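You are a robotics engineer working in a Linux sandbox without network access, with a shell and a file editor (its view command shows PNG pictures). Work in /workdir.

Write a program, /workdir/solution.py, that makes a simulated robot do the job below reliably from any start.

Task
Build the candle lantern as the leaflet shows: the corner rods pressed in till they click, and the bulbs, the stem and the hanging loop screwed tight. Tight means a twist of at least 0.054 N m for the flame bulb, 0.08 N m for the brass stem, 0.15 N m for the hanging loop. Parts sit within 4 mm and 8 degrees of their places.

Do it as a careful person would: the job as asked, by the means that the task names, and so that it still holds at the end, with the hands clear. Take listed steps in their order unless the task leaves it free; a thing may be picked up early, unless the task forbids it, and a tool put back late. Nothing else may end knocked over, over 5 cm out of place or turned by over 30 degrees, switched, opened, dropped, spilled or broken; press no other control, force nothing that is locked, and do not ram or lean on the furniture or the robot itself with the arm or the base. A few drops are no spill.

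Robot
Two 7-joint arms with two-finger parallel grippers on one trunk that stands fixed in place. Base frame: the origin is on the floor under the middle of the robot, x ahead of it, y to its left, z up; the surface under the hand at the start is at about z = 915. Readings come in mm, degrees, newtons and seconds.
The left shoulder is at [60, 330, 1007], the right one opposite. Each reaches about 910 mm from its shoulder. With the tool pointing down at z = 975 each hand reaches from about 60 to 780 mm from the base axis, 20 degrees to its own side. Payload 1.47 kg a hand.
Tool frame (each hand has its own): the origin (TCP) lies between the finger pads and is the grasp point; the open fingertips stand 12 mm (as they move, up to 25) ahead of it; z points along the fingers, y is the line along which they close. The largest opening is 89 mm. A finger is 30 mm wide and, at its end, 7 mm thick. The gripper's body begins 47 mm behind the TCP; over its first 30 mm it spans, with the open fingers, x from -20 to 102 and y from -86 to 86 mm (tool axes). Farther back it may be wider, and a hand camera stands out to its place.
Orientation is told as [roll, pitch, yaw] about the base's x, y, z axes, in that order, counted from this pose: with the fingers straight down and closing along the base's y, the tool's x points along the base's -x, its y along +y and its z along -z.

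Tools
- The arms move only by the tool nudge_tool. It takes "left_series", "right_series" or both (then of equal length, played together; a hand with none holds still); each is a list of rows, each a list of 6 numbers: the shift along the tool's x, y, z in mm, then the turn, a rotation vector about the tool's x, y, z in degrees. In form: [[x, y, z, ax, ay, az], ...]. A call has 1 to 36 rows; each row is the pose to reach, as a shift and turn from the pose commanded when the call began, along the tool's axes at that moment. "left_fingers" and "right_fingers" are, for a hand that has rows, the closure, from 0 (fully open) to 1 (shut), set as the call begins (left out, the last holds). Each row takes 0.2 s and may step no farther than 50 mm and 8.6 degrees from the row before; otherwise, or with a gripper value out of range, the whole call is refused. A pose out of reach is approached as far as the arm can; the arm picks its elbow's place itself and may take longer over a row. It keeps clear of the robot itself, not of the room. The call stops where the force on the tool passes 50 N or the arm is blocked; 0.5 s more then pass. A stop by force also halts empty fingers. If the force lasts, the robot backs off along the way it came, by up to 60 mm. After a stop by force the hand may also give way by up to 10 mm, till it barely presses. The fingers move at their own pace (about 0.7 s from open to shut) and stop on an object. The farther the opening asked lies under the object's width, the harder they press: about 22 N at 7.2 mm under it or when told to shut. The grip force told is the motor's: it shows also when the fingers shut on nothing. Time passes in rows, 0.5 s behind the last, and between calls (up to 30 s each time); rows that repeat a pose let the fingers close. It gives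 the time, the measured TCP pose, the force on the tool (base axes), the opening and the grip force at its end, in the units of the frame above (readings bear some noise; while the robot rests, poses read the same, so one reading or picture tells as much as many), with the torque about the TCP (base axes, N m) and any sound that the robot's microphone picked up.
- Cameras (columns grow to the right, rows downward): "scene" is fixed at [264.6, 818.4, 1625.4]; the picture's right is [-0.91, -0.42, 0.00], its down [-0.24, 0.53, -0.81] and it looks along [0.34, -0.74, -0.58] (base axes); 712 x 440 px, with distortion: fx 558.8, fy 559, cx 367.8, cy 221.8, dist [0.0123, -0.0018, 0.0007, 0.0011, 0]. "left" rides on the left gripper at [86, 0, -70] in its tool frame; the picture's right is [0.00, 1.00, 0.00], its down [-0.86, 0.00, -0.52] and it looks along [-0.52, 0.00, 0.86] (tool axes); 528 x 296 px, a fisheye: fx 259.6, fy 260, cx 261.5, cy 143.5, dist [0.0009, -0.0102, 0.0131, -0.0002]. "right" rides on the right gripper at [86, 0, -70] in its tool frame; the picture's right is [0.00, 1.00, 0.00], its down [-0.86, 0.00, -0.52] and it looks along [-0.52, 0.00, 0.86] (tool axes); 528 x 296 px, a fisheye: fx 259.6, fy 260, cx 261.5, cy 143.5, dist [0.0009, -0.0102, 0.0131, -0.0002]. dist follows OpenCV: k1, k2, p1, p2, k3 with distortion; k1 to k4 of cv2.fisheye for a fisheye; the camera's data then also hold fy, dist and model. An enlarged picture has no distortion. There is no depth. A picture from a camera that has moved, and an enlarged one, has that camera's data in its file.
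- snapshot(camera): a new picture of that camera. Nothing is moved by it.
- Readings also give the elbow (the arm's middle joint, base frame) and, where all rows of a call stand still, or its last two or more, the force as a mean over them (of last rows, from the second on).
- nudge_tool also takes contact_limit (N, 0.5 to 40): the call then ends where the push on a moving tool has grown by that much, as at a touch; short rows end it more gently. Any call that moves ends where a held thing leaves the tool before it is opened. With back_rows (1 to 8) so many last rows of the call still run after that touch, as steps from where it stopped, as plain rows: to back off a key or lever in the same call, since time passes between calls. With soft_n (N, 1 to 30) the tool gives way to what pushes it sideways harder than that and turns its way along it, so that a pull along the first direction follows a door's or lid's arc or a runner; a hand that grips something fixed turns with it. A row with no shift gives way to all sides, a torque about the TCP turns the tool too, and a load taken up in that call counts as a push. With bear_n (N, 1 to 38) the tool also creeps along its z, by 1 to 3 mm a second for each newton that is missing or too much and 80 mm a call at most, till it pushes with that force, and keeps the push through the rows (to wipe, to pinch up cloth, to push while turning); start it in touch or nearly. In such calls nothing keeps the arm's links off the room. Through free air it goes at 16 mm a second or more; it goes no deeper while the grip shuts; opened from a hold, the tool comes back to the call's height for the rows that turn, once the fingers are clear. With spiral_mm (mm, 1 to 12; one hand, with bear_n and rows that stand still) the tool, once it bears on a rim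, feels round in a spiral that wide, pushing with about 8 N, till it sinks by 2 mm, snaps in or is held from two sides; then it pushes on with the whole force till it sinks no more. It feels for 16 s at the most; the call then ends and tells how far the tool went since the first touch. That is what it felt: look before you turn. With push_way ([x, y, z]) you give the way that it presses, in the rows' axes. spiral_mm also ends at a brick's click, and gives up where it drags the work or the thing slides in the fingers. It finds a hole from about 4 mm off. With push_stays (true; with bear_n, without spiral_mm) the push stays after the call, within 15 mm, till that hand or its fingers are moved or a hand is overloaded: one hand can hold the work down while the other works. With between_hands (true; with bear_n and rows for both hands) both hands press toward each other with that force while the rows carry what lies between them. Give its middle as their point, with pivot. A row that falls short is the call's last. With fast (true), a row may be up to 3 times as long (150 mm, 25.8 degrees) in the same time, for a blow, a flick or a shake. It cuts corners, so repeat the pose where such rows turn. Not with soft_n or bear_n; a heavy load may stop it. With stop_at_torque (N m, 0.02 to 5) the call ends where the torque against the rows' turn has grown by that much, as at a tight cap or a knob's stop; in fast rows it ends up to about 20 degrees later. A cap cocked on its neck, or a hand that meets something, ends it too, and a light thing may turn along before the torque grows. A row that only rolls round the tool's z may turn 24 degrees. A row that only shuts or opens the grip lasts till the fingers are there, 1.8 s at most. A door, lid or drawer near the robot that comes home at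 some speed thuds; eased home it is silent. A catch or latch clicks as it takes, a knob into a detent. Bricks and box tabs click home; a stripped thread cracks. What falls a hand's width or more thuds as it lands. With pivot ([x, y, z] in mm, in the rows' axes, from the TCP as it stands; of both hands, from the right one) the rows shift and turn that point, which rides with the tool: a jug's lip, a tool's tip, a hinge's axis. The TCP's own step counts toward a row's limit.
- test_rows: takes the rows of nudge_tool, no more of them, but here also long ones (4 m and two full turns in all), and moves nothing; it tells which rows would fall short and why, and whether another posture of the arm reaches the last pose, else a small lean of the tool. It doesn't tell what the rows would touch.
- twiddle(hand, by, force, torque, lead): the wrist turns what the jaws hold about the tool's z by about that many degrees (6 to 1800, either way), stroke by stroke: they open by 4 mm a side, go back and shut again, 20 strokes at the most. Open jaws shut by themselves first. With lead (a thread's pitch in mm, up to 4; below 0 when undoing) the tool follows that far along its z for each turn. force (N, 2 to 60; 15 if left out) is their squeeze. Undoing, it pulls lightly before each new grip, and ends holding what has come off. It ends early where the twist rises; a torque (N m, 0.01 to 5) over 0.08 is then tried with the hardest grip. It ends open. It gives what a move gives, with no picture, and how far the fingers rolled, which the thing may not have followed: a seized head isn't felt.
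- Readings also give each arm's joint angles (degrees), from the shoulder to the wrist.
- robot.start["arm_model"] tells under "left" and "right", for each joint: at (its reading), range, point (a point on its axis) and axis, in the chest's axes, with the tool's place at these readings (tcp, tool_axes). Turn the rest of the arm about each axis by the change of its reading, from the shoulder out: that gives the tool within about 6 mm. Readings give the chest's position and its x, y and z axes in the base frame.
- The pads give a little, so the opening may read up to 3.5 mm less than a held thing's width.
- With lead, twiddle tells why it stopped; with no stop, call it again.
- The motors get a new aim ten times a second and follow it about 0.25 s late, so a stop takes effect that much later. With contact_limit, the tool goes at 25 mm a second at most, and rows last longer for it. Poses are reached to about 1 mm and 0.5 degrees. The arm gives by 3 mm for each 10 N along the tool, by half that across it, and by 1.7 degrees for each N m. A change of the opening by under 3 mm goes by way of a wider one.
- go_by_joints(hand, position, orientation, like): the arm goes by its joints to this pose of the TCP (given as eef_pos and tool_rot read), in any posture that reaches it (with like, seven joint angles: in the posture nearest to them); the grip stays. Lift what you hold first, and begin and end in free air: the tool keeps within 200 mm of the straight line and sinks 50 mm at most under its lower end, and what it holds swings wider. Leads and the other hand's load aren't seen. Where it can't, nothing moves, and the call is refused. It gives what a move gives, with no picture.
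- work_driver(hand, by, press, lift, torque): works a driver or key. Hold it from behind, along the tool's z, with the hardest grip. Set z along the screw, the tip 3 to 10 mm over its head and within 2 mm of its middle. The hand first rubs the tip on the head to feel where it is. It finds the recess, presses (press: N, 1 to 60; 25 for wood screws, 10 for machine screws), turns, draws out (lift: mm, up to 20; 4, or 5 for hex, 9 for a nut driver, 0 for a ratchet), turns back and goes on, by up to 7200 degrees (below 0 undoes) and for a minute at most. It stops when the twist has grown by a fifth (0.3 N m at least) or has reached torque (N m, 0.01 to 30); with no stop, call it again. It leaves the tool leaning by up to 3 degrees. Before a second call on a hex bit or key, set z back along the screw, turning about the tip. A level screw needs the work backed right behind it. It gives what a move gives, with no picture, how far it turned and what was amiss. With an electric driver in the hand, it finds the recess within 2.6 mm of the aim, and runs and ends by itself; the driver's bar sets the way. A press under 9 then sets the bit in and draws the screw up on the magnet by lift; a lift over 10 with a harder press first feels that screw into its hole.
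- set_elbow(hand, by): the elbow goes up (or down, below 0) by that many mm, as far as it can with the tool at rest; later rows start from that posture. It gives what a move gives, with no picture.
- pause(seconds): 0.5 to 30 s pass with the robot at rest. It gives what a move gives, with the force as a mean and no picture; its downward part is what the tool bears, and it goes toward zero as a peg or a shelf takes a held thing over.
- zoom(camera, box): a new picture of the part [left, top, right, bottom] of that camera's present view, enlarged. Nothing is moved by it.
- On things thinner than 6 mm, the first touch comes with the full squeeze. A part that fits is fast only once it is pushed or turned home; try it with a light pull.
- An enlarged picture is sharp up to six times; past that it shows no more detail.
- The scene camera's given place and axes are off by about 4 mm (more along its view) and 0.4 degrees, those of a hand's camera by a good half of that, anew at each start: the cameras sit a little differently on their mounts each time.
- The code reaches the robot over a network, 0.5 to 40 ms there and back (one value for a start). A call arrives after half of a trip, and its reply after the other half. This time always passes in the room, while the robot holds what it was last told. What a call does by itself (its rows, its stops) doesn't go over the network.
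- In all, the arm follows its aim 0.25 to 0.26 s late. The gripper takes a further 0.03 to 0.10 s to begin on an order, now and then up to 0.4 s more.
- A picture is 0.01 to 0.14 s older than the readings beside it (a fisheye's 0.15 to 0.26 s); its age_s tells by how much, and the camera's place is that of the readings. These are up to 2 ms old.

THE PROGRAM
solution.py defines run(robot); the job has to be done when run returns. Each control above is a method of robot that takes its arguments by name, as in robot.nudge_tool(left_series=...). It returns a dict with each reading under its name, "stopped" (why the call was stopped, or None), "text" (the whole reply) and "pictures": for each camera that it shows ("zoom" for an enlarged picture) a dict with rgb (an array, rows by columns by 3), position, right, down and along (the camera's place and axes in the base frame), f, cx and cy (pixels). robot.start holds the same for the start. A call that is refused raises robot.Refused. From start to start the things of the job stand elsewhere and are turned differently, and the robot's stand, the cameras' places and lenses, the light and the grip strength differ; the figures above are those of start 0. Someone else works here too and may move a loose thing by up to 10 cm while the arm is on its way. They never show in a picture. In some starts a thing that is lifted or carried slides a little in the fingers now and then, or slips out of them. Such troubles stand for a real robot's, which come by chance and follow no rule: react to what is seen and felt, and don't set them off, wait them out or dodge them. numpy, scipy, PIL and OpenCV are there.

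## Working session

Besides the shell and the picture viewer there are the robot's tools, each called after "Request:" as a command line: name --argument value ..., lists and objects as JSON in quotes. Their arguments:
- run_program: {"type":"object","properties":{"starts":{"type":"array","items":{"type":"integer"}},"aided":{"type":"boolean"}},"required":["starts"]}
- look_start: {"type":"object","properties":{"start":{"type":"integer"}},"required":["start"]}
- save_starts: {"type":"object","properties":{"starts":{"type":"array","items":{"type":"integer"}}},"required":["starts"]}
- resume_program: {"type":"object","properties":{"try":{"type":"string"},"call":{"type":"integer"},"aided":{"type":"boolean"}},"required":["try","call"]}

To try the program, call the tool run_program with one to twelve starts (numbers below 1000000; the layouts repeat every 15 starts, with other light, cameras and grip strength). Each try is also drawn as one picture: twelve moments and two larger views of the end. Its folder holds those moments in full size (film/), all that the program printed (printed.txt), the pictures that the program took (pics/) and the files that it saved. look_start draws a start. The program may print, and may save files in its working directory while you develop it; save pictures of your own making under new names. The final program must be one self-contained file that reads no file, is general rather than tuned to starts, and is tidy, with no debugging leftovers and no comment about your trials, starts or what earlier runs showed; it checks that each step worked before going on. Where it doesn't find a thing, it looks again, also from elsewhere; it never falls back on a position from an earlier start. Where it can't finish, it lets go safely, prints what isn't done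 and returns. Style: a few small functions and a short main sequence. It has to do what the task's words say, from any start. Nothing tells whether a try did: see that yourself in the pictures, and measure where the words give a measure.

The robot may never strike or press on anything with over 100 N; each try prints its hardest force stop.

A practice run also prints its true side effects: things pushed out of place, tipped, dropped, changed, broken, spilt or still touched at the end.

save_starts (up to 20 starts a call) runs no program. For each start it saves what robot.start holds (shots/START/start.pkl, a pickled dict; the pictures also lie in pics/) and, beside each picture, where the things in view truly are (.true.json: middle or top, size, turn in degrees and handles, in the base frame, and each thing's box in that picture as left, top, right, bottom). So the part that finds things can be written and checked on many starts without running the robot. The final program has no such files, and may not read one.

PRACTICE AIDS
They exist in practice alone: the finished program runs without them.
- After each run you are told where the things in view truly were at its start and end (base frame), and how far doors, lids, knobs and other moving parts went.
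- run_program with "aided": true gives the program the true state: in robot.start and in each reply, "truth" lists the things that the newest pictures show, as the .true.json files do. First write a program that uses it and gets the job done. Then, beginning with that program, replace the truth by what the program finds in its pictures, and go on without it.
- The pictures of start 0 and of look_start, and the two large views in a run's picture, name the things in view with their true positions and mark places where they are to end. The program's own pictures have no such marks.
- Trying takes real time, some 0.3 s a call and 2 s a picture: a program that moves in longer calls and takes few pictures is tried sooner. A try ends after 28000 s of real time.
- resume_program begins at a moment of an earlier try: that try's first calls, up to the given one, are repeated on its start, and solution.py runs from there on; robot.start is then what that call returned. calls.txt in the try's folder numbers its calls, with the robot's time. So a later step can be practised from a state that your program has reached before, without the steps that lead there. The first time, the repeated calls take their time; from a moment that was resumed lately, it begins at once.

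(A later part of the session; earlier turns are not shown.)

```bash
cd /workdir; cat src/a_head.py src/b_shapes.py src/c_vision.py
```

```text
"""Builds the candle lantern of the leaflet with two arms. Lengths are in mm, angles in degrees, poses 4 x 4 matrices."""
import functools
import itertools
import re
from dataclasses import dataclass

import cv2
import numpy as np
from scipy import ndimage
from scipy.spatial.transform import Rotation

inv, norm = np.linalg.inv, np.linalg.norm
UP = np.array([0.0, 0.0, 1.0])
TABLE = 915.0


# ---------------------------------------------------------------- poses

def frame(origin=(0, 0, 0), turn=(0, 0, 0)):
    """The pose with this origin and this rotation vector."""
    pose = np.eye(4)
    pose[:3, :3] = Rotation.from_rotvec(turn, degrees=True).as_matrix()
    pose[:3, 3] = origin
    return pose


def shift(x=0.0, y=0.0, z=0.0):
    return frame((x, y, z))


def spin(x=0.0, y=0.0, z=0.0):
    return frame(turn=(x, y, z))


def twist(pose):
    """The six numbers of a pose: its origin and its rotation vector."""
    return np.r_[pose[:3, 3], Rotation.from_matrix(pose[:3, :3]).as_rotvec(degrees=True)]


def carry(pose, points):
    return np.asarray(points, float) @ pose[:3, :3].T + pose[:3, 3]


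def unit(vectors):
    return vectors / np.maximum(norm(vectors, axis=-1, keepdims=True), 1e-9)


def bearing(vector):
    return np.degrees(np.arctan2(vector[1], vector[0]))


def wrap(angle, period=360.0):
    return (angle + period / 2) % period - period / 2


def lean(pose):
    """The angle between a pose's z and the vertical."""
    return np.degrees(np.arccos(np.clip(pose[2, 2], -1, 1)))


def moved(pose, step, pivot):
    """The pose after a shift and a turn (six numbers, base axes) about a point."""
    return frame(pivot + step[:3], step[3:]) @ shift(*-pivot) @ pose


# ---------------------------------------------------------------- shapes

PALE, GREY, YELLOW, TAN = range(4)


class Solid:
    """A closed (radius, height) profile swept round z: as a circle, or as a rectangle with these half sides."""
    GRAIN = 4

    def __init__(self, profile, colour, place=np.eye(4), sides=None):
        self.profile, self.colour, self.place, self.sides = np.array(profile, float), colour, place, sides
        angles = np.radians(np.arange(0, 360, 10))
        ring = np.array([(1, 1), (-1, 1), (-1, -1), (1, -1)]) * sides if sides else np.c_[np.cos(angles), np.sin(angles)]
        radius, height = self.profile.T
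        corner = np.dstack([radius[:, None, None] * ring, np.repeat(height[:, None], len(ring), 1)])
        corner = carry(place, corner)
        above, beside = np.roll(corner, -1, 0), np.roll(corner, -1, 1)
        across = np.c_[np.roll(ring, -1, 0) - ring, np.zeros(len(ring))] @ place[:3, :3].T
        normal = unit(np.cross(across, above - corner))
        real = np.maximum(radius, np.roll(radius, -1)) > 0
        self.edges = np.concatenate([np.stack([corner, beside, normal, np.roll(normal, 1, 0)], 2)[radius > 0],
                                     np.stack([corner, above, normal, np.roll(normal, 1, 1)], 2)[real]]).reshape(-1, 4, 3)
        self.faces = np.stack([corner, beside, above, np.roll(above, -1, 1), normal], 2)[real].reshape(-1, 5, 3)
        self.floor = height.min()
        section = np.zeros((int(np.ptp(height) * self.GRAIN) + 5, int(radius.max() * self.GRAIN) + 3), np.uint8)
        cv2.fillPoly(section, [np.rint((self.profile - (0, self.floor)) * self.GRAIN + (0, 2)).astype(np.int32)], 1)
        self.section = cv2.erode(section, np.ones((5, 5), np.uint8)) > 0

    def at(self, pose):
        return Solid(self.profile, self.colour, pose @ self.place, self.sides)

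    def holds(self, points):
        x, y, z = np.moveaxis(carry(inv(self.place), points), -1, 0)
        radius = np.maximum(abs(x) / self.sides[0], abs(y) / self.sides[1]) if self.sides else np.sqrt(x * x + y * y)
        rows, columns = self.section.shape
        return self.section[np.clip((z - self.floor) * self.GRAIN + 2.5, 0, rows - 1).astype(int),
                            np.minimum(radius * self.GRAIN + 0.5, columns - 1).astype(int)]


class Shape:
    """A thing made of solids. It looks the same after a turn of `period` about its z (0: after any turn)."""

    def __init__(self, name, solids, period=0):
        self.name, self.solids, self.period = name, solids, period
        self.edges = np.concatenate([solid.edges for solid in solids])
        self.sharp = (self.edges[:, 2] * self.edges[:, 3]).sum(1) < 0.75
        self.low, self.high = self.edges[:, 0].min(0), self.edges[:, 0].max(0)
        self.middle, self.radius = (self.low + self.high) / 2, norm(self.high - self.low) / 2
        faces = np.concatenate([solid.faces for solid in solids])
        area = norm(np.cross(faces[:, 3] - faces[:, 0], faces[:, 2] - faces[:, 1]), axis=1) / 2
        count = int(np.clip(area.sum() / 25, 150, 1500))
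        pick = np.searchsorted(np.cumsum(area), (np.arange(count) + 0.5) * area.sum() / count)
        u, v = (np.arange(count)[:, None] * (0.7549, 0.5698) % 1).T[..., None]
        a, b, c, d, self.normals = faces[pick].transpose(1, 0, 2)
        self.skin = (a * (1 - u) + b * u) * (1 - v) + (c * (1 - u) + d * u) * v
        self.cloud = np.concatenate([self.skin, self.edges[::3, 0]])
        self.colours = np.concatenate([[solid.colour] * len(solid.faces) for solid in solids])[pick]

    def hides(self, points, eye):
        """Which points (own frame) this shape hides from the eye."""
        rays = unit(eye - points)
        with np.errstate(divide="ignore", invalid="ignore"):
            walls = np.array([(self.low - points) / rays, (self.high - points) / rays])
        near, far = np.maximum(np.nanmax(walls.min(0), 1), 0.8), np.nanmin(walls.max(0), 1)
        hidden, meets = np.zeros(len(points), bool), far > near
        if meets.any():
            steps = np.linspace(0, 1, int(np.clip((far - near)[meets].max() / 1.5, 4, 48)))
            depth = near[meets, None] + (far - near)[meets, None] * steps
            samples = points[meets, None] + rays[meets, None] * depth[..., None]
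            hidden[meets] = np.any([solid.holds(samples).any(1) for solid in self.solids], 0)
        return hidden

    def outline(self, pose, eye, count):
        """Points on the edges that the eye sees, with the edges' directions (base frame)."""
        eye = carry(inv(pose), eye)
        start, end, left, right = self.edges.transpose(1, 0, 2)
        sight = unit(eye - start)
        front = np.array([(left * sight).sum(1) > 0, (right * sight).sum(1) > 0])
        shown = (front[0] != front[1]) | (self.sharp & front.any(0))
        start, along = start[shown], (end - start)[shown]
        lengths = norm(np.cross(along, sight[shown]), axis=1) + 1e-6
        marks = (np.arange(count) + 0.5) * lengths.sum() / count
        pick = np.searchsorted(np.cumsum(lengths), marks)
        points = start[pick] + along[pick] * (1 - (np.cumsum(lengths)[pick] - marks) / lengths[pick])[:, None]
        seen = ~self.hides(points, eye)
        return carry(pose, points[seen]), unit(along[pick][seen]) @ pose[:3, :3].T

    def face(self, eye, count):
        """Points on the surface that the eye sees, with their colour classes (own frame)."""
        pick = np.flatnonzero((self.normals * unit(eye - self.skin)).sum(1) > 0.4)
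        pick = pick[::max(1, len(pick) // count)]
        pick = pick[~self.hides(self.skin[pick], eye)]
        return self.skin[pick], self.colours[pick]


def tube(outer, bottom, top, inner=0.0):
    return [(inner, bottom), (outer, bottom), (outer, top), (inner, top)]


def turned(*outline):
    return [(0, outline[0][1]), *outline, (0, outline[-1][1])]


def block(low, high, colour=GREY, place=np.eye(4)):
    middle, half = np.add(low, high) / 2, np.subtract(high, low) / 2
    size = half[:2].min()
    return Solid(tube(size, low[2], high[2]), colour, place @ shift(*middle[:2]), tuple(half[:2] / size))


def wire(start, end, radius, colour):
    along = np.subtract(end, start, dtype=float)
    turn = unit(np.cross(UP, along)) * np.degrees(np.arccos(unit(along)[2]))
    return Solid(tube(radius, 0, norm(along)), colour, frame(start, turn))


def fourfold(*solids):
    return [solid.at(spin(z=90 * k)) for k in range(4) for solid in solids]


SQUARE = (1, 1)
CORNERS = [spin(z=90 * k) @ shift(66, 66) for k in range(4)]
SOCKETS = [spin(z=90 * k) @ shift(46) for k in range(4)]
ROD_HOLES = [shift(0, 100 - 50 * k, 7.5) for k in range(5)]
ARCH = [(9, 9, 50), (28, 28, 46), (46, 46, 36), (57, 57, 23), (59, 59, 12)]

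BASE = Shape("base", [
    Solid(tube(75.9, 2, 9.3), GREY, sides=SQUARE), Solid(tube(69.5, 8, 15.8, 62.6), GREY, sides=SQUARE),
    Solid(turned((6, 8), (6, 51.4), (4, 56)), GREY, sides=SQUARE), Solid(turned((3.9, 55), (3.9, 69.5), (2.7, 71)), GREY),
    *fourfold(Solid(tube(9.45, 8, 31, 5.3), GREY, CORNERS[0]))], 90)
SPACER = Shape("spacer", [Solid(tube(14.95, 0, 22, 9.1), YELLOW)])
CROSS = Shape("cross", [
    Solid(tube(12.8, 0, 28.1, 6.4), YELLOW, sides=SQUARE),
    *fourfold(Solid(tube(14.65, 13.1, 15.1), YELLOW, SOCKETS[0]), Solid(tube(7.75, 15, 60.2, 5.75), GREY, SOCKETS[0]),
              wire((12, 0, 11.8), (34, 0, 5.5), 2.7, YELLOW))], 90)
SLEEVE = Shape("sleeve", [Solid(tube(10.95, 0, 44, 8.5), PALE)])
BULB = Shape("bulb", [
    Solid(turned((2.5, 0), (4.8, 1.9), (4.8, 11.5)), GREY),
    Solid(turned((7.25, 10.6), (10.2, 15.5), (11.5, 21), (11.95, 28), (11.35, 34), (9.1, 42), (5.2, 51), (1.5, 57.9)), PALE)])
ROD = Shape("rod", [
    Solid(turned((3, 0), (4.45, 1.9), (4.45, 17)), GREY), Solid(tube(5.9, 16, 151), GREY),
    Solid(turned((3.95, 150), (3.95, 157), (1.1, 163)), YELLOW)])
STEM = Shape("stem", [
    Solid(turned((6.4, 0), (6.9, 0.6), (6.9, 142.1), (3.5, 144.6)), YELLOW), Solid(turned((2.9, 143), (2.9, 182.4), (2, 184)), GREY)])
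TOP = Shape("top frame", [
    Solid(tube(70, 1.7, 10.7, 62.2), GREY, sides=SQUARE), Solid(tube(13.95, 40.5, 60.2, 3.6), GREY),
    *fourfold(Solid(tube(9.45, 0, 14, 4.45), GREY, CORNERS[0]), *[wire(a, b, 3, GREY) for a, b in zip(ARCH, ARCH[1:])])], 90)
ROSETTE = Shape("rosette", [Solid(tube(17.4, 0, 8, 3.6), YELLOW)])
LOOP = Shape("loop", [
    Solid(turned((10.9, 0), (10.9, 12.3), (5, 16)), GREY),
    Solid([(13.85 + 3.1 * np.cos(a), 3.1 * np.sin(a)) for a in np.radians(np.arange(0, 360, 30))], GREY, frame((0, 0, 31.1), (90, 0, 0)))], 180)
ROD_RACK = Shape("rod rack", [block((-32, -130, 0), (32, 130, 38), TAN)], 180)
FULL_RACK = Shape("full rod rack", [*ROD_RACK.solids, *[solid.at(hole) for part, hole in zip([ROD] * 4 + [STEM], ROD_HOLES)
                                                        for solid in part.solids]], 360)
BULB_RACK = Shape("bulb rack", [block((-27, -98, 0), (27, 98, 19), TAN), *[Solid(tube(6.3, 19, 19.5), GREY, shift(0, 75 - 50 * k)) for k in range(4)]], 180)
LEAFLET = Shape("leaflet", [block((0, -210, 0), (4, 210, 300), PALE, shift(z=3) @ spin(y=28))], 360)
LEAFLET_STAND = Shape("leaflet's stand", [block((0, -215, 0), (230, 215, 25))])
FENCE = Shape("far end of the table, with the kitchen things", [block((280, 0, 0), (900, 60, 230))])


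# ---------------------------------------------------------------- seeing

def softstep(value, width):
    return np.clip(0.5 + value / width, 0, 1)


class Picture:
    """An enlarged picture, taken from a pose. `blockers` are the (shape, pose) pairs that stand in its view."""

    def __init__(self, data, pose, blockers=()):
        self.pose, self.blockers = pose, list(blockers)
        self.focal, self.centre = data["f"], np.array([data["cx"], data["cy"]]) - 0.3
        self.image = cv2.GaussianBlur(np.asarray(data["rgb"], np.float32), (0, 0), 0.9)
        self.cache = {}

    @property
    def eye(self):
        return self.pose[:3, 3]

    def project(self, points):
        local = (points - self.eye) @ self.pose[:3, :3]
        return local[..., :2] / np.maximum(local[..., 2:], 1.0) * self.focal + self.centre

    def grain(self, point):
        """Millimetres per pixel at a point."""
        return max((point - self.eye) @ self.pose[:3, 2], 1.0) / self.focal

    def frames(self, pixels, margin=3):
        return ((pixels > margin) & (pixels < np.array(self.image.shape[1::-1]) - 1 - margin)).all(-1)

    def shows(self, points, others=()):
        shown = self.frames(self.project(points))
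        for shape, pose in [*self.blockers, *others]:
            if shown.any():
                shown[shown] = ~shape.hides(carry(inv(pose), points[shown]), carry(inv(pose), self.eye))
        return shown

    def normals(self, points, directions):
        along = unit(self.project(points + 0.1 * directions) - self.project(points))
        return np.c_[-along[:, 1], along[:, 0]]

    def edge_maps(self, scale):
        """For eight directions, how clearly (0 to 255) an edge runs near each pixel of the picture shrunk by `scale`."""
        if scale not in self.cache:
            small = cv2.resize(self.image, None, fx=1 / scale, fy=1 / scale, interpolation=cv2.INTER_AREA)
            dx, dy = cv2.Scharr(small, -1, 1, 0) / 32, cv2.Scharr(small, -1, 0, 1) / 32
            slope = np.array([norm(dx * np.cos(a) + dy * np.sin(a), axis=2) for a in np.radians(np.arange(8) * 22.5)])
            slope = np.maximum(slope - np.roll(slope, 4, 0) - 1.5, 0)
            self.cache[scale] = (255 * slope / (slope + 5)).astype(np.uint8)
        return self.cache[scale]

    def colour_maps(self):
        """How pale, grey, yellow and tan (0 to 255) each pixel is beside the table's pinkish wood."""
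        if "colours" not in self.cache:
            red, green, blue = np.log(cv2.GaussianBlur(self.image, (0, 0), 1) + 10).transpose(2, 0, 1)
            pink, gold = red - green, green - blue
            wood = (gold < 0.3) & (green > np.percentile(green, 35))
            wood &= pink >= np.percentile(pink[wood], 40)
            gold -= np.median(gold[wood])
            yellow, tan = softstep(gold - 0.2, 0.1), softstep(gold - 0.08, 0.08)
            tint, light = np.median(pink[wood]), green - np.median(green[wood])
            plain = softstep(tint - min(0.055, 0.4 * tint) - pink, 0.04)
            pale, grey = plain * softstep(light + 0.45, 0.2), np.maximum(plain * softstep(0.1 - light, 0.1), softstep(-0.35 - light, 0.2))
            self.cache["colours"] = (255 * np.array([pale * (1 - yellow), grey * (1 - yellow), yellow, tan])).astype(np.uint8)
        return self.cache["colours"]

    def nearest_edges(self, pixels, normals, span):
        """The distance along each normal to the clearest edge within `span` pixels, and its strength."""
        steps = np.arange(-span - 2, span + 3.0)
        grid = (pixels[:, None] + normals[:, None] * steps[:, None]).astype(np.float32)
        side = np.c_[normals[:, 1], -normals[:, 0]][:, None].astype(np.float32)
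        strip = sum(cv2.remap(self.image, grid + k * side, None, cv2.INTER_CUBIC, borderMode=cv2.BORDER_REPLICATE) for k in (-1.5, 0, 1.5)) / 3
        slope = norm(strip[:, 2:] - strip[:, :-2], axis=2) / 2
        before, here, after = slope[:, :-2], slope[:, 1:-1], slope[:, 2:]
        peaks = np.where((here >= before) & (here > after), here, 0)
        best = np.arange(len(pixels)), np.argmax(peaks / (peaks + 10) * np.exp(-(steps[2:-2] / (span + 1)) ** 2), 1)
        bend = np.minimum(before[best] - 2 * here[best] + after[best], -1e-6)
        return steps[2:-2][best[1]] + np.clip((before[best] - after[best]) / (2 * bend), -0.5, 0.5), peaks[best]


def sample(maps, layers, picture, points, offsets, scale=1):
    """The mean (0 to 1) of the maps under the points for each offset of the points, and the share of them in the picture."""
    turn = picture.pose[:3, :3].astype(np.float32)
    x, y, z = np.moveaxis((points - picture.eye).astype(np.float32) @ turn + (offsets.astype(np.float32) @ turn)[:, None], -1, 0)
    zoom = picture.focal / scale / np.maximum(z, 1)
    column, row = ((c * zoom + (middle + 0.5) / scale).astype(int) for c, middle in zip((x, y), picture.centre.astype(np.float32)))
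    inside = (column > 0) & (row > 0) & (column < maps.shape[2]) & (row < maps.shape[1])
    values = maps[layers, row * inside, column * inside] * inside
    return values.sum(1) / 255 / np.maximum(inside.sum(1), 1), inside.mean(1)


@functools.cache
def sketch(shape, direction):
    """A shape's edge points with their directions and its face points with their colours, as seen from afar."""
    eye = shape.middle + 450 * unit(np.array(direction))
    return shape.outline(np.eye(4), eye, 70 + int(shape.radius)), shape.face(eye, 14 + int(shape.radius / 4))


def edge_score(picture, points, directions, offsets, step):
    """How clearly the picture shows these edges at each offset (NaN where they are out of view)."""
    if len(points) < 9:
        return np.full(len(offsets), np.nan)
    scale = int(np.clip(0.7 * step / picture.grain(points.mean(0)), 1, 8))
    layers = np.rint(bearing(picture.normals(points, directions).T) / 22.5).astype(int) % 8
    value, share = sample(picture.edge_maps(scale), layers, picture, points, offsets, scale)
    return np.where(share > 0.5, value, np.nan)


def likeness(shape, pose, picture, offsets, step):
    """How well colours and edges show the shape at the pose plus each offset (NaN where it is out of view)."""
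    scores = np.full(len(offsets), np.nan)
    live = picture.frames(picture.project(carry(pose, shape.middle) + offsets), -40)
    (points, directions), (face, colours) = sketch(shape, tuple(np.rint(8 * unit(carry(inv(pose), picture.eye) - shape.middle))))
    if live.any() and len(face):
        weight, share = sample(picture.colour_maps(), colours, picture, carry(pose, face), offsets[live])
        scores[live] = np.where(share > 0.6, 0, np.nan)
        likely = (share > 0.6) & (weight > 0.25)
        live[live] = likely
        if live.any():
            edges = edge_score(picture, carry(pose, points), directions @ pose[:3, :3].T, offsets[live], step)
            scores[live] = edges * np.minimum(0.4 + weight[likely], 1)
    return scores


def scan(shape, stances, pictures, area, step=2.5, others=()):
    """Places on the table where the pictures together show the shape in one of the stances: (score, pose), best first."""
    xs, ys = (np.arange(low, high, step) for low, high in area)
    grid = np.stack([*np.meshgrid(xs, ys, indexing="ij"), np.zeros((len(xs), len(ys)))], -1)
    size = int(130 / step)
    best, which = np.zeros(grid.shape[:2]), np.zeros(grid.shape[:2], int)
    sparse, middle = max(1, int(8 / step)), carry(stances[0], shape.middle)[2]
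    probes = grid[::sparse, ::sparse] + (0, 0, TABLE + middle)
    open_to = [np.kron(picture.shows(probes.reshape(-1, 3), others).reshape(probes.shape[:2]), np.ones((sparse, sparse), bool))[:len(xs), :len(ys)]
               for picture in pictures]
    for number, stance in enumerate(stances):
        total, views = np.zeros_like(best), np.zeros_like(best)
        for picture, seen in zip(pictures, open_to):
            scores = np.full_like(best, np.nan)
            for i, j in itertools.product(range(0, len(xs), size), range(0, len(ys), size)):
                cell = grid[i:i + size, j:j + size]
                if not seen[i:i + size, j:j + size].any():
                    continue
                centre = cell.mean((0, 1))
                scores[i:i + size, j:j + size] = likeness(shape, shift(*centre[:2], TABLE) @ stance, picture,
                                                          (cell - centre).reshape(-1, 3), step).reshape(cell.shape[:2])
            seen = seen & np.isfinite(scores)
            scores = np.nan_to_num(scores)
            total += seen * (0.15 * scores + 0.85 * ndimage.maximum_filter(scores, 2 * int(5 / step) + 1))
            views += seen
        total /= views + 0.2
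        which[total > best] = number
        best = np.maximum(best, total)
    peaks = np.argwhere((best == ndimage.maximum_filter(best, int(20 / step) | 1)) & (best > 0.15))
    found = [(best[i, j], shift(xs[i], ys[j], TABLE) @ stances[which[i, j]]) for i, j in peaks]
    return sorted(found, key=lambda item: -item[0])


def snap(shape, poses, pictures, axes, reach, step, others=()):
    """Of the poses, shifted along the axes within `reach`, the one that the pictures show best."""
    marks = np.arange(-reach, reach + 0.01, step)
    offsets = np.array(list(itertools.product(marks, repeat=len(axes)))) @ np.asarray(axes, float)
    scores = np.zeros((len(poses), len(offsets)))
    for (number, pose), picture in itertools.product(enumerate(poses), pictures):
        points, directions = shape.outline(pose, picture.eye, 70 + int(shape.radius))
        shown = picture.shows(points, others)
        scores[number] += np.nan_to_num(edge_score(picture, points[shown], directions[shown], offsets, step))
    number, best = np.unravel_index(np.argmax(scores - 1e-4 * norm(offsets, axis=1)), scores.shape)
    return shift(*offsets[best]) @ poses[number]


def match(shape, pose, picture, span, others=()):
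    """The shape's visible edge points, their normals in the picture, and the misses and strengths of the edges found there."""
    points, directions = shape.outline(pose, picture.eye, 250 + int(5 * shape.radius))
    shown = picture.shows(points, others)
    points, normals = points[shown], picture.normals(points[shown], directions[shown])
    if not len(points):
        return points, normals, np.zeros(0), np.zeros(0)
    pixels = int(np.clip(np.ceil(span / picture.grain(points.mean(0))), 2, 16))
    return points, normals, *picture.nearest_edges(picture.project(points), normals, pixels)


def fit(shape, pose, pictures, freedom, axes=np.eye(3), pivot=None, others=(), spans=(2.5, 1.6, 1.0, 0.7, 0.5)):
    """Lays the shape's edges onto the pictures' edges. `freedom` is how far the pose may be off along and about the axes.
    Gives the pose and the share of the shape's edges that the pictures confirm."""
    pivot = carry(pose, shape.middle) if pivot is None else pivot
    basis = np.kron(np.eye(2), axes) * freedom
    first, state, share = pose, np.zeros(6), 0.0
    for span in spans:
        rows, misses, weights, grains = [], [], [], []
        for picture in pictures:
            points, normals, miss, strength = match(shape, pose, picture, span, others)
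            slope = np.stack([((picture.project(points + 0.1 * e) - picture.project(points)) * normals).sum(1) * 10 for e in np.eye(3)], 1)
            rows.append(np.c_[slope, np.radians(np.cross(points - pivot, slope))] @ basis)
            misses.append(miss)
            weights.append(softstep(strength - 3, 3))
            grains.append(np.full(len(miss), picture.grain(pivot)))
        rows, misses, weights, grains = map(np.concatenate, (rows, misses, weights, grains))
        if len(rows) < 20:
            return first, 0.0
        change, scatter = np.zeros(6), np.maximum(0.3 * span / grains, 0.5)
        for _ in range(6):
            trust = 0.1 * weights / (scatter ** 2 + (misses - rows @ change) ** 2)
            change = np.linalg.solve(rows.T * trust @ rows + np.eye(6), rows.T * trust @ misses - state)
        state += change
        pose = moved(first, basis @ state, pivot)
        share = np.mean(weights * (abs(misses - rows @ change) < np.maximum(0.35 / grains, 1.0)))
    return pose, share


ON_TABLE = (10, 10, 0, 0, 0, 10)


def turns(shape, pose, within, step):
    """The pose turned about the vertical through its middle, as far as that shows on the shape."""
    period = shape.period if lean(pose) < 8 else 360
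    within = min(within, period / 2)
    return [moved(pose, np.array([0, 0, 0, 0, 0, angle]), carry(pose, shape.middle))
            for angle in (np.arange(-within, within + 0.01, step) if period else [0])]


def pin_down(shape, pose, picture, reach=10.0, others=()):
    """The exact pose of a thing that is about at this pose and at this height."""
    pose = snap(shape, turns(shape, pose, 8 + 200 / shape.radius, 150 / shape.radius), [picture], np.eye(3)[:2], reach, 1.0, others)
    return fit(shape, pose, [picture], ON_TABLE, others=others)
```

```bash
cd /workdir; cat src/d_room.py src/e_hand.py
```

```text
# ---------------------------------------------------------------- room for the hands

class Thing:
    """A shape at a pose. One with a host moves with it. `screwed` is the angle that it has been turned into its thread."""

    def __init__(self, shape, pose, host=None):
        self.shape, self.host, self.failed_grasps = shape, host, []
        self.pose, self.screwed, self.tight, self.in_the_way = pose, 0.0, False, False

    @property
    def pose(self):
        return self.host.pose @ self.seat if self.host else self.seat

    @pose.setter
    def pose(self, pose):
        self.seat = inv(self.host.pose) @ pose if self.host else pose

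    def __iter__(self):
        return iter((self.shape, self.pose))

    @property
    def middle(self):
        return carry(self.pose, self.shape.middle)

    @property
    def bottom(self):
        return carry(self.pose, self.shape.cloud)[:, 2].min()

    @property
    def lying(self):
        return lean(self.pose) > 50

    @property
    def root(self):
        return self.host.root if self.host else self


class Relief:
    """The heights of the things on the table, widened by each of the gaps."""
    CELL, CORNER, SIZE = 2.0, np.array([100.0, -700.0]), (480, 700)
    GAPS = (2, 4, 6, 9, 12, 16, 22, 30)

    def __init__(self, things):
        heights = np.zeros(self.SIZE, np.float32)
        for shape, pose in things:
            points = carry(pose, shape.cloud)
            np.maximum.at(heights, self.cells(points), points[:, 2])
        self.layers = [cv2.dilate(heights, cv2.getStructuringElement(cv2.MORPH_ELLIPSE, (gap + 1 | 1,) * 2)) + gap for gap in self.GAPS]

    def cells(self, points):
        return tuple(np.clip(((points[:, :2] - self.CORNER) / self.CELL).astype(int), 0, np.subtract(self.SIZE, 1)).T)

    def top(self, points):
        """The greatest height under the points."""
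        return self.layers[0][self.cells(np.atleast_2d(points))].max() - self.GAPS[0]

    def gap(self, points):
        """How far the points keep from all things."""
        cells, clear = self.cells(points), -1
        for gap, layer in zip(self.GAPS, self.layers):
            if (points[:, 2] < layer[cells]).any() or points[:, 2].min() < TABLE + 1:
                break
            clear = gap
        return clear

    def rise(self, points):
        """How far the points have to go up to keep the widest gap, and to pass over any small part that is not known."""
        return max((self.layers[-1][self.cells(points)] - points[:, 2]).max(), TABLE + 78 - points[:, 2].min(), 0)


def fingertip(opening):
    """How far the fingertips stand ahead of the TCP."""
    return np.interp(opening, (0, 13, 31, 53, 89), (24, 25, 24.5, 22, 12))


@functools.cache
def gripper(opening):
    """The shape of the fingers at an opening, in the tool frame."""
    tip, pad = fingertip(opening), opening / 2
    elbow = [np.interp(opening, (0, 13, 31, 53, 89), values) for values in ((51, 58, 66, 74, 86), (-42, -43, -47, -55, -70))]
    finger = [block((-15.5, pad, tip - 41), (15.5, pad + 7, tip)), block((-8, pad, tip - 41), (8, pad + 13.5, tip - 10)),
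              block((-14, pad, tip - 55), (14, pad + 16, tip - 36)), block((-14, elbow[0] - 25, elbow[1] - 25), (14, elbow[0], elbow[1] + 5)),
              *[wire((x, pad + 8, tip - 45), (x, elbow[0] - 8, elbow[1] - 3), 8, GREY) for x in (-7, 7)]]
    return Shape("fingers", [solid.at(spin(z=turn)) for turn in (0, 180) for solid in finger])


class Fingertips:
    """The straight pieces of the open fingertips' outline, as the hand's own camera sees it (tool frame)."""
    ONE = np.array([[(14.65, 52.63, 2.3), (14.65, 52.63, 10.3)], [(14.65, 47.5, 11.3), (14.65, 51.4, 11.3)],
                    [(10.25, 44.45, 10.44), (-10.95, 44.45, 10.44)], [(-13.99, 44.45, 7.3), (-13.99, 44.45, -13.7)]])
    LINES, middle, radius = np.concatenate([ONE, ONE * (1, -1, 1)]), np.zeros(3), 30

    @classmethod
    def outline(cls, pose, _eye, count):
        start, end = carry(pose, cls.LINES).transpose(1, 0, 2)
        return np.concatenate(np.linspace(start, end, count // 8)), np.tile(unit(end - start), (count // 8, 1))


HAND_BODY = Shape("hand", [
    block((-25, -52, -80), (25, 52, -47)), block((-38, -52, -160), (38, 52, -75)), block((-58, -18, -122), (-30, 18, -80)),
    block((70, -17, -104), (114, 17, -60)), block((30, -17, -135), (80, 17, -85)), Solid(tube(46, -290, -160), GREY)])
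BALL = unit(np.array(list(itertools.product((-1, -0.4, 0.4, 1), (-1, -0.4, 0.4, 1), (-1, -0.4, 0.3)))))


def aimed(point, heading, tilt=0.0):
    """The tool pose at a point, with the camera toward the heading and the fingers tilted that way."""
    return frame(point, (0, 0, heading)) @ spin(x=180) @ spin(y=tilt)


class Arm:
    """Where an arm can go and what room it takes."""
    UPPER, FORE, WRIST, CRANK, FOLDED = 297.6, 351.2, 246.8, 76.0, 140.0

    def __init__(self, shoulder):
        self.shoulder = np.array(shoulder, float)

    def wrist(self, pose):
        behind = pose[:3, 3] - self.WRIST * pose[:3, 2]
        home = self.shoulder - behind
        return behind + self.CRANK * unit(home - (home @ pose[:3, 2]) * pose[:3, 2])

    def slack(self, pose):
        """How much farther the arm could stretch."""
        return self.UPPER + self.FORE - norm(self.wrist(pose) - self.shoulder)

    def bearings(self, pose):
        """The tool's lean as a rotation vector, and the camera's heading: its azimuth plus the last joint's turn."""
        swing = Rotation.align_vectors(pose[:3, 2], -UP)[0]
        azimuth = bearing(pose[:3, 3] - self.WRIST * pose[:3, 2] - self.shoulder)
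        return swing.as_rotvec(degrees=True), azimuth, wrap(bearing(swing.inv().apply(pose[:3, 0])) - azimuth)

    def links(self, pose):
        """Points on the forearm, which bulges sideways at the wrist."""
        wrist = self.wrist(pose)
        span, along = min(norm(wrist - self.shoulder), self.UPPER + self.FORE), unit(wrist - self.shoulder)
        part = (span ** 2 + self.UPPER ** 2 - self.FORE ** 2) / (2 * span)
        elbow = self.shoulder + part * along + np.sqrt(max(self.UPPER ** 2 - part ** 2, 0)) * unit(UP - along[2] * along)
        centres, hinge = np.linspace(wrist, elbow, 9), unit(np.cross(wrist - elbow, pose[:3, 2]))
        centres = np.concatenate([centres, centres[:4] + 45 * hinge, centres[:4] - 45 * hinge])
        return (centres[:, None] + 48 * BALL).reshape(-1, 3)

    def bulk(self, pose, opening):
        """Points on the fingers, the hand and the arm."""
        return np.concatenate([carry(pose, gripper(round(opening)).skin[::2]), carry(pose, HAND_BODY.skin), self.links(pose)])

    def leaned(self, pose, slack=12.0, pivot=None):
        """The pose, with the fingers leaned outward (about the TCP or a pivot) as far as the arm needs to reach it."""
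        pivot = pose[:3, 3] if pivot is None else pivot
        axis = unit(np.cross(pivot - self.shoulder, UP))
        for angle in range(0, 70, 2):
            result = moved(pose, np.r_[0, 0, 0, angle * axis], pivot)
            if self.slack(result) >= slack:
                break
        return result

    def between(self, start, end):
        """Poses along the straight way between two, turning the way that the last joint allows."""
        leans, azimuths, windings = zip(self.bearings(start), self.bearings(end))
        headings = np.add(azimuths, windings)
        turn = abs(headings[1] - headings[0]) + norm(leans[1] - leans[0])
        count = int(max(norm(end[:3, 3] - start[:3, 3]) / 20, turn / 4)) + 2
        return [frame(point, swing) @ aimed((0, 0, 0), heading) for point, swing, heading
                in zip(np.linspace(start[:3, 3], end[:3, 3], count), np.linspace(*leans, count), np.linspace(*headings, count))]

    def route(self, start, end, relief, bulk):
        """A way from one pose to another: up, across clear of all things, and down. `bulk` gives the points that move."""
        poses = self.between(start, end)
        heights = np.array([pose[2, 3] for pose in poses])
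        for number, pose in enumerate(poses):
            while (rise := relief.rise(bulk(self.leaned(shift(z=heights[number] - pose[2, 3]) @ pose)))) > 1 and heights[number] < TABLE + 520:
                heights[number] += min(rise + 1, 25)
        heights = ndimage.maximum_filter1d(heights, 3)
        heights = np.minimum(np.maximum.accumulate(heights), np.maximum.accumulate(heights[::-1])[::-1])
        way = [shift(z=height - pose[2, 3]) @ pose for height, pose in zip(heights, poses)]
        up, down = (np.linspace(a, b, int(abs(a[2, 3] - b[2, 3]) / 20) + 2)[1:-1] for a, b in ((start, way[0]), (way[-1], end)))
        return [self.leaned(pose, min(12.0, self.slack(start), self.slack(end))) for pose in (*up, *way, *down)] + [end]


def paced(start, poses, stride=45.0, turn=8.0):
    """Evenly spaced poses along a way, near enough to each other for the rows of a call."""
    poses = [start, *poses]
    steps = [twist(inv(a) @ b) for a, b in zip(poses, poses[1:])]
    marks = np.cumsum([0] + [max(norm(step[:3]) / stride, norm(step[3:]) / turn) + 1e-9 for step in steps])
    result = []
    for mark in np.linspace(0, marks[-1], int(marks[-1]) + 2)[1:]:
        number = min(np.searchsorted(marks, mark) - 1, len(steps) - 1)
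        part = steps[number] * (mark - marks[number]) / (marks[number + 1] - marks[number])
        result.append(poses[number] @ frame(part[:3], part[3:]))
    return result


# ---------------------------------------------------------------- hands

class Trouble(Exception):
    """A step did not work. `missing` is a thing that has to be looked for."""

    def __init__(self, text, missing=None):
        super().__init__(text)
        self.missing = missing


CAMERA = frame((86, 0, -70)) @ spin(y=-31.15) @ spin(z=90)
LENS_SIZE = np.array([528, 296])


class Hand(Arm):
    """An arm with its gripper and its camera. `load` is the thing it holds, with its pose in the tool frame, `origin` that thing
    where it was taken, and `seats` where it may go. `aim` is where the tool has been told to be, which it reaches with some scatter."""

    def __init__(self, bench, side):
        super().__init__(np.add(bench.reading["arm_model"][side]["point"][0], bench.reading["chest position"]))
        self.bench, self.side, self.camera = bench, side, CAMERA
        self.aim, self.load, self.origin, self.seats = self.pose, None, None, []
        given = bench.reading["pictures"][side]
        self.lens, self.lens_centre = given["f"], np.array([given["cx"], given["cy"]])

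    def read(self, name):
        return np.array(self.bench.reading[f"{self.side}_{name}"], float)

    @property
    def pose(self):
        pose = frame(self.read("eef_pos"))
        pose[:3, :3] = Rotation.from_euler("xyz", self.read("tool_rot"), degrees=True).as_matrix() * (-1, 1, -1)
        return pose

    @property
    def opening(self):
        return float(self.read("opening"))

    @property
    def dropped(self):
        """Whether the load has left the fingers."""
        return bool(self.load) and (self.read("grip_force") < 5 or self.opening < GRASPS[self.load.shape].width - 5)

    def act(self, name, **arguments):
        """Uses one of the robot's own controls on this hand."""
        reply = self.bench.call(name, hand=self.side, **arguments)
        self.aim = self.pose
        return reply

    def follow(self, poses, opening=None, **options):
        """Plays the poses as rows; tells why the hand stopped, if it did."""
        if opening is not None:
            options[f"{self.side}_fingers"] = float(np.interp(opening, (0, 12.7, 31.2, 52.7, 89), (1, 0.85, 0.65, 0.4, 0)))
        for part in np.array_split(np.array(poses), (len(poses) + 35) // 36):
            rows = [twist(inv(self.aim) @ pose).tolist() for pose in part]
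            reply = self.bench.call("nudge_tool", **{f"{self.side}_series": rows}, **options)
            miss, yielding = twist(inv(part[-1]) @ self.pose), "bear_n" in options
            stop = reply["stopped"] or ("it fell short" if norm(miss) > 14 and not yielding else None)
            lasting = np.interp(norm(miss[:3]), (1, 2.5), (0.4, 1))
            self.aim = self.pose if stop or yielding else part[-1] @ frame(lasting * miss[:3], 0.6 * miss[3:])
            if self.dropped:
                raise Trouble(f"the {self.load.shape.name} slipped out of the fingers")
            if stop:
                break
        return stop

    def slide(self, goal, stride=45.0, **options):
        return self.follow(paced(self.aim, [goal], stride), **options)

    def settle(self, goal, tries=3):
        """Corrects the pose till the TCP, or the foot of the held thing, is well at the goal."""
        foot = self.load.pose[:, 3] if self.load else (0, 0, 0, 1)
        for _ in range(tries):
            if norm(((self.pose - goal) @ foot)[:3] * (1, 1, 0.4)) < 0.8 and norm(twist(inv(goal) @ self.pose)[3:]) < 0.6:
                break
            self.slide(goal, 20)

    def descend(self, goal, force=5.0, stride=5.0):
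        """Moves gently toward a pose till it meets something; gives how far above the pose it ends."""
        self.slide(goal, stride, contact_limit=force)
        return self.pose[2, 3] - goal[2, 3]

    def press(self, force, rows, **options):
        """Pushes straight down with a force."""
        self.follow([self.aim] * rows, bear_n=force, push_way=(-self.aim[2, :3]).tolist(), **options)

    def lift(self, height, stride=20.0):
        self.slide(self.leaned(shift(z=height) @ self.aim, 4), stride)

    def grip(self, opening):
        self.follow([self.aim] * 2, opening)

    def travel(self, goal, opening=None):
        """Goes to a pose over all that stands on the table."""
        def bulk(pose):
            held = [carry(pose @ self.load.pose, self.load.shape.cloud)] if self.load else []
            return np.concatenate([self.bulk(pose, max(self.opening, opening or 0)), *held])

        self.bench.clear_for(self)
        stop = self.follow(paced(self.aim, self.route(self.aim, goal, Relief(self.bench.things), bulk)) + [goal] * 2, opening)
        if abs(self.read("joint angles")[2]) > 20:
            self.bench.call("set_elbow", hand=self.side, by=200)
            self.follow([self.aim] * 2)
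        if stop:
            raise Trouble(f"the {self.side} hand was stopped on its way: {stop}")

    def park(self):
        """Goes up and aside, out of the other hand's way."""
        side = np.sign(self.shoulder[1])
        goal = aimed(self.shoulder + (230, 150 * side, 250), 30 * side)
        if norm(goal[:3, 3] - self.pose[:3, 3]) > 20:
            self.bench.at_work = self
            self.travel(goal)

    def look(self, point, radius):
        """An enlarged picture of a ball round a point."""
        x, y, z = carry(inv(self.pose @ CAMERA), point)
        middle = self.lens_centre + self.lens * np.arctan2(np.hypot(x, y), z) * unit(np.array([x, y]))
        middle, half = np.clip(middle, 25, LENS_SIZE - 25), self.lens * np.arctan(radius / norm([x, y, z]))
        box = np.clip([middle - half, middle + half], 0, LENS_SIZE).astype(int)
        data = self.bench.call("zoom", camera=self.side, box=box.ravel().tolist())["pictures"]["zoom"]
        return Picture(data, self.pose @ self.camera, [(gripper(round(self.opening)), self.pose)])

    def view(self, point, radius, winding, tilt, distance):
        """Brings the camera of the empty hand to a distance from a point, or as near as there is room, and takes a picture."""
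        point, relief = np.array(point, float), Relief(self.bench.things)
        heading = bearing(point - self.shoulder) + winding
        for distance in range(distance, distance + 300, 20):
            camera = carry(aimed((0, 0, 0), heading, tilt) @ CAMERA, (0, 0, distance))
            goal = self.leaned(aimed(point - camera, heading, tilt), pivot=point)
            if not relief.rise(self.bulk(goal, 89)):
                break
        self.travel(goal, 89)
        return self.look(point, radius)


class Bench:
    """The robot and what is known of the table: fixtures, loose parts and the lantern as far as it is built."""

    def __init__(self, robot):
        self.robot, self.reading, self.clicks, self.surveys = robot, dict(robot.start), 0, 0
        self.fixtures, self.loose, self.lantern = [], [], []
        self.hands, self.at_work = [Hand(self, "left"), Hand(self, "right")], None

    @property
    def things(self):
        return self.fixtures + self.loose + self.lantern

    def besides(self, *things):
        return [thing for thing in self.things if thing not in things]

    def stock(self, shape):
        return [thing for thing in self.loose if thing.shape is shape]

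    def built(self, shape):
        return [thing for thing in self.lantern if thing.shape is shape]

    def nearest(self, point):
        return min(self.hands, key=lambda hand: norm(hand.shoulder - point))

    def call(self, name, **arguments):
        try:
            reply = getattr(self.robot, name)(**arguments)
        except self.robot.Refused as refusal:
            raise Trouble(f"the robot refused {name}: {refusal}") from refusal
        self.reading.update(reply)
        self.clicks += bool(re.search("heard:.*(snap|click)", reply["text"]))
        trace(self, name, arguments, reply)  #DBG
        return reply

    def clear_for(self, hand):
        """Makes the room over the table free for one hand."""
        if self.at_work is not hand:
            self.hands[hand is self.hands[0]].park()
            self.at_work = hand
```

```bash
cd /workdir; cat src/f_find.py
```

```text
# ---------------------------------------------------------------- finding things

AREA = np.array([(270.0, 860.0), (-450.0, 600.0)])
SURVEY = {"left": ((410, 50, 125), (690, 50, 125), (690, 360, 125), (410, 360, 100), (450, 230, 0), (720, 300, 0), (410, 360, -100), (690, 360, -125)),
          "right": ((410, -260, -100), (690, -260, -125), (690, 50, -125), (410, 50, -125), (450, -170, 0), (730, -240, 0), (410, -260, 100), (690, -260, 125))}
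SMALL_PARTS = [SPACER, *[SLEEVE] * 4, *[BULB] * 4, ROSETTE, LOOP]
LYING = {SLEEVE: 90, BULB: 96, SPACER: 90, ROD: 90, STEM: 90}
SURE = 1.2


def survey(bench):
    """Pictures of the whole table, each place from several sides and from above, and each time from a little elsewhere."""
    turn = (0, -22, 18)[bench.surveys % 3]
    bench.surveys += 1
    return [hand.view((x, y, TABLE + 10), 220, winding + turn, 0 if winding else 30, 440 if winding else 400)
            for hand in bench.hands for x, y, winding in SURVEY[hand.side]]


def resting(shape, tilt):
    """The shape tipped by an angle, at rest on the plane z = 0 with its middle over the origin."""
    pose = spin(y=tilt) @ shift(z=-shape.middle[2])
    return shift(z=-carry(pose, shape.cloud)[:, 2].min()) @ pose if tilt else np.eye(4)


def stances(shape, tilt, step, within=180):
    """The shape at rest in a tilt, turned about the vertical in steps that move its rim by about two of `step`."""
    period = min(360 if tilt else shape.period, 2 * within)
    count = max(1, int(period * np.radians(shape.radius) / (2.2 * step)))
    return [spin(z=period * (k / count - 0.5)) @ resting(shape, tilt) for k in range(count)]


def confirm(shape, pose, pictures, others, freedom=ON_TABLE):
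    """The pose that the pictures agree on, and how well they show the shape there."""
    probes = carry(pose, shape.skin[::8])
    views = [picture for picture in pictures if picture.shows(probes, others).mean() > 0.5]
    if not views:
        return pose, 0.0
    pose = fit(shape, pose, views, freedom, others=others, spans=(6, 4, 2.5, 1.5))[0]
    shares = sorted(fit(shape, pose, [view], (2, 2, 0, 0, 0, 2), others=others, spans=(3, 2, 1.2))[1] for view in views)
    return pose, 0.5 * shares[-1] + 0.5 * sum(shares) / (len(shares) + 0.2)


def find_large(shape, pictures, others, area=AREA, step=6.0, within=180):
    """The one thing of a large shape, or None."""
    found = scan(shape, stances(shape, 0, step, within), pictures, area, step, others)
    found = [(score, *confirm(shape, pose, pictures, others)) for score, pose in found[:3] if score > 0.7 * found[0][0]]
    score, pose, share = max(found, key=lambda item: item[0] + item[2], default=(0, None, 0))
    log("large", shape.name, round(score, 2), round(share, 2), pose)  #DBG
    return Thing(shape, pose) if score + share > 0.7 else None


def sightings(shape, tilt, pictures, others, area, count):
    """The best places for a shape at rest in one tilt, clear of the other things: (merit, thing). On top of another it is never sure."""
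    relief, result, step = Relief(others), [], np.clip(shape.radius / 16, 2.5, 6)
    found = scan(shape, stances(shape, tilt, step), pictures, area, step, others)
    for score, pose in [item for item in found if relief.top(carry(item[1], shape.middle)) < TABLE + shape.radius / 2][:count]:
        pose, share = confirm(shape, pose, pictures, others, (10, 10, 4 * (tilt > 0), 0, 0, 10))
        thing, merit = Thing(shape, pose), score + share - 0.1 * (tilt > 0)
        result.append((min(merit, SURE) if relief.top(thing.middle) > TABLE else merit, thing))
    return result


def tipped(thing, most):
    """The thing's pose tipped to all sides by up to an angle, or turned if it is lying, with its lowest point kept at its height."""
    step = min(400 / thing.shape.radius, 12)
    angles, axis = step * np.arange(-(most // step), most // step + 1), thing.pose[:3, 2]
    axes = np.array([unit(np.cross(axis, UP)), UP / 2] if thing.lying else np.eye(3)[:2])
    turns = [pair @ axes for pair in itertools.product(angles, angles) if norm(pair) <= most]
    guesses = [Thing(thing.shape, moved(thing.pose, np.r_[0, 0, 0, turn], thing.middle)) for turn in sorted(turns, key=norm)]
    return [shift(z=thing.bottom - guess.bottom) @ guess.pose for guess in guesses]


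def find_pose(thing, pictures, others, rise):
    """The pose of a thing that may be tipped and up to `rise` higher than is thought, and how well the pictures show it there."""
    def best_of(groups):
        poses = [snap(shape, group, pictures, np.eye(3), 12.5, 2.5, others) for group in groups if group]
        fits = [fit(shape, pose, pictures, (5,) * 6, others=others, spans=(4, 3, 2.5, 1.6, 1.0, 0.7, 0.5)) for pose in poses]
        return max(fits, key=lambda item: item[1])

    shape, poses, bands = thing.shape, tipped(thing, 36), (slice(1), slice(1, 21), slice(21, 60), slice(60, None))
    pose, share = best_of([shift(z=height) @ pose for pose in poses[band]] for height in np.arange(8, rise + 8, 20) for band in bands)
    if share < 0.5:
        pose, share = best_of([[turn for near in tipped(Thing(shape, pose), 12) for turn in turns(shape, near, 12, 4)]])
    return pose, share


def overlap(thing, others):
    """The share of a thing that lies inside the others."""
    points = carry(thing.pose, thing.shape.skin - 1.2 * thing.shape.normals)
    return np.any([solid.holds(carry(inv(pose), points)) for shape, pose in others for solid in shape.solids], 0).mean()


def inspect(bench, thing, others, rise=None):
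    """Looks at a thing from two sides and from close by, and measures its pose; tells whether it is really there.
    It may be up to `rise` higher than is thought, or else as high as the others may prop it up."""
    rise = rise or np.clip(Relief(others).top(carry(thing.pose, thing.shape.cloud)) - TABLE, 20, max(thing.shape.radius, 20))
    hand, middle = bench.nearest(thing.middle), thing.middle + rise / 2 * UP
    pictures = [hand.view(middle, thing.shape.radius + 20 + rise / 2, winding, 0, 200) for winding in (55, -55)]
    pose, share = find_pose(thing, pictures, others, rise)
    log("inspect", thing.shape.name, thing.pose, rise, pose, round(share, 2), show=(pictures[1], [(thing.shape, pose)]))  #DBG
    thing.pose = pose
    if lean(pose) < 3 and pose[2, 3] < TABLE + 3:
        thing.pose = frame((*pose[:2, 3], TABLE), bearing(pose[:3, 0]) * UP)
    thing.pose = shift(z=max(TABLE - thing.bottom, 0)) @ thing.pose
    return share > (0.48 if thing.shape is TOP else 0.55) and overlap(thing, others) < 0.25


def choose(seen, wanted, accept):
    """The best of the sightings that are accepted: no two in one place, and of each shape at most as many as `wanted` lists."""
    chosen, wanted = [], list(wanted)
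    for merit, thing in sorted(seen, key=lambda item: -item[0]):
        if thing.shape in wanted and all(norm(thing.middle - other.middle) > 20 for other in chosen) and accept(merit, thing):
            wanted.remove(thing.shape)
            chosen.append(thing)
    return chosen


def find_small(bench, wanted, pictures, others, area=AREA):
    """Loose parts on the table, standing or lying."""
    seen = [item for shape in set(wanted) for item in sightings(shape, 0, pictures, others, area, wanted.count(shape) + 4)]
    sure = choose(seen, wanted, lambda merit, _: merit > SURE)
    for shape in set(wanted) & set(LYING):
        if missing := wanted.count(shape) - sum(thing.shape is shape for thing in sure):
            seen += sightings(shape, LYING[shape], pictures, others, area, missing + 5)
    log("small", [(thing.shape.name, round(merit, 2), *thing.middle[:2].round(), round(lean(thing.pose))) for merit, thing in sorted(seen, key=lambda item: -item[0]) if merit > 0.7][:14])  #DBG
    return choose(seen, wanted, lambda merit, thing: (merit > SURE and not thing.lying) or (merit > 0.7 and inspect(bench, thing, others)))


def search(bench, thing):
    """Finds a thing that is not where it was, first round that place and then on the whole table; tells whether it did."""
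    def find(pictures, area):
        if shape is BASE:
            return find_large(shape, pictures, others, area)
        seen = [item for tilt in {0, LYING.get(shape, 0)} for item in sightings(shape, tilt, pictures, others, area, 4)]
        log("seen", [(round(merit, 2), *thing.middle[:2].round(), round(lean(thing.pose))) for merit, thing in seen])  #DBG
        return next(iter(choose(seen, [shape], lambda merit, candidate: merit > 0.55 and inspect(bench, candidate, others))), None)

    shape, place = thing.shape, np.r_[thing.middle[:2], TABLE + 10]
    others = [other for other in bench.besides(thing) if other.root is not thing]
    near = [bench.nearest(place).view(place, 140 + shape.radius, winding, 0, 380) for winding in (110, 0, -110)]
    found = find(near, place[:2, None] + (-130, 130)) or find(survey(bench), AREA)
    if found:
        alike = [found.pose @ spin(z=turn) for turn in range(0, 360, shape.period or 360)]
        thing.pose = max(alike, key=lambda pose: pose[:3, 0] @ thing.pose[:3, 0])
    return bool(found)


def recover(bench, thing):
    """Looks for a missing thing. A small one that is not found is struck off the stock."""
    if not search(bench, thing) and thing.shape in SMALL_PARTS:
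        bench.loose.remove(thing)


def supply(bench, shape):
    """The loose parts of a shape; where none is known, the table is searched for one."""
    if not bench.stock(shape):
        bench.loose += find_small(bench, [shape], survey(bench), bench.things)
    if not bench.stock(shape):
        raise Trouble(f"no {shape.name} was found")
    return bench.stock(shape)


def calibrate(hand):
    """Measures, on the open fingertips, how the hand's camera sits on its mount."""
    for winding in (None, 60, -60):
        if winding:
            hand.view(hand.shoulder * (0, 0.4, 0) + (450, 0, TABLE), 100, winding, 0, 400)
        tool, picture = hand.pose, hand.look(hand.pose[:3, 3], 70)
        picture.blockers = []
        seen = snap(Fingertips, [tool], [picture], tool[:3, :3].T, 7.7, 0.7)
        seen, share = fit(Fingertips, seen, [picture], (3, 3, 3, 0.1, 0.1, 0.1), tool[:3, :3], tool[:3, 3], spans=(1.6, 1, 0.7, 0.5))
        log("mount", hand.side, twist(inv(tool) @ seen), round(share, 2))  #DBG
        if share > 0.8:
            hand.camera = inv(seen) @ picture.pose
            return
    raise Trouble(f"the {hand.side} camera could not be calibrated")


def find_large_things(bench, pictures):
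    """Finds the leaflet, the racks and the large parts."""
    wide = [hand.view((830, 130, TABLE + 90), 420, winding, -15, 520) for hand, winding in zip(bench.hands[::-1], (-140, 140))]
    found = [find_large(LEAFLET, wide, [], ((680, 940), (-150, 450)), 8, 30)]
    for shape, within in ((BASE, 180), (FULL_RACK, 40), (CROSS, 180), (TOP, 180), (BULB_RACK, 40)):
        found.append(find_large(shape, pictures, [thing for thing in found if thing], within=within))
    if None in found[:5]:
        raise Trouble("the leaflet, the rod rack and the large parts were not all found")
    leaflet, base, rack, cross, top, bulb_rack = found
    fence = Thing(FENCE, shift(0, max(cross.middle[1], top.middle[1]) + 170, TABLE))
    bench.fixtures = [leaflet, Thing(LEAFLET_STAND, leaflet.pose), fence, Thing(ROD_RACK, rack.pose), *[bulb_rack] * bool(bulb_rack)]
    bench.loose = [base, cross, top, *[Thing(shape, rack.pose @ hole) for shape, hole in zip([ROD] * 4 + [STEM], ROD_HOLES)]]


def take_stock(bench):
    """Calibrates both cameras and finds everything on the table."""
    for hand in bench.hands:
        calibrate(hand)
    pictures = survey(bench)
    find_large_things(bench, pictures)
    bench.loose += find_small(bench, SMALL_PARTS, pictures, bench.things)
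```

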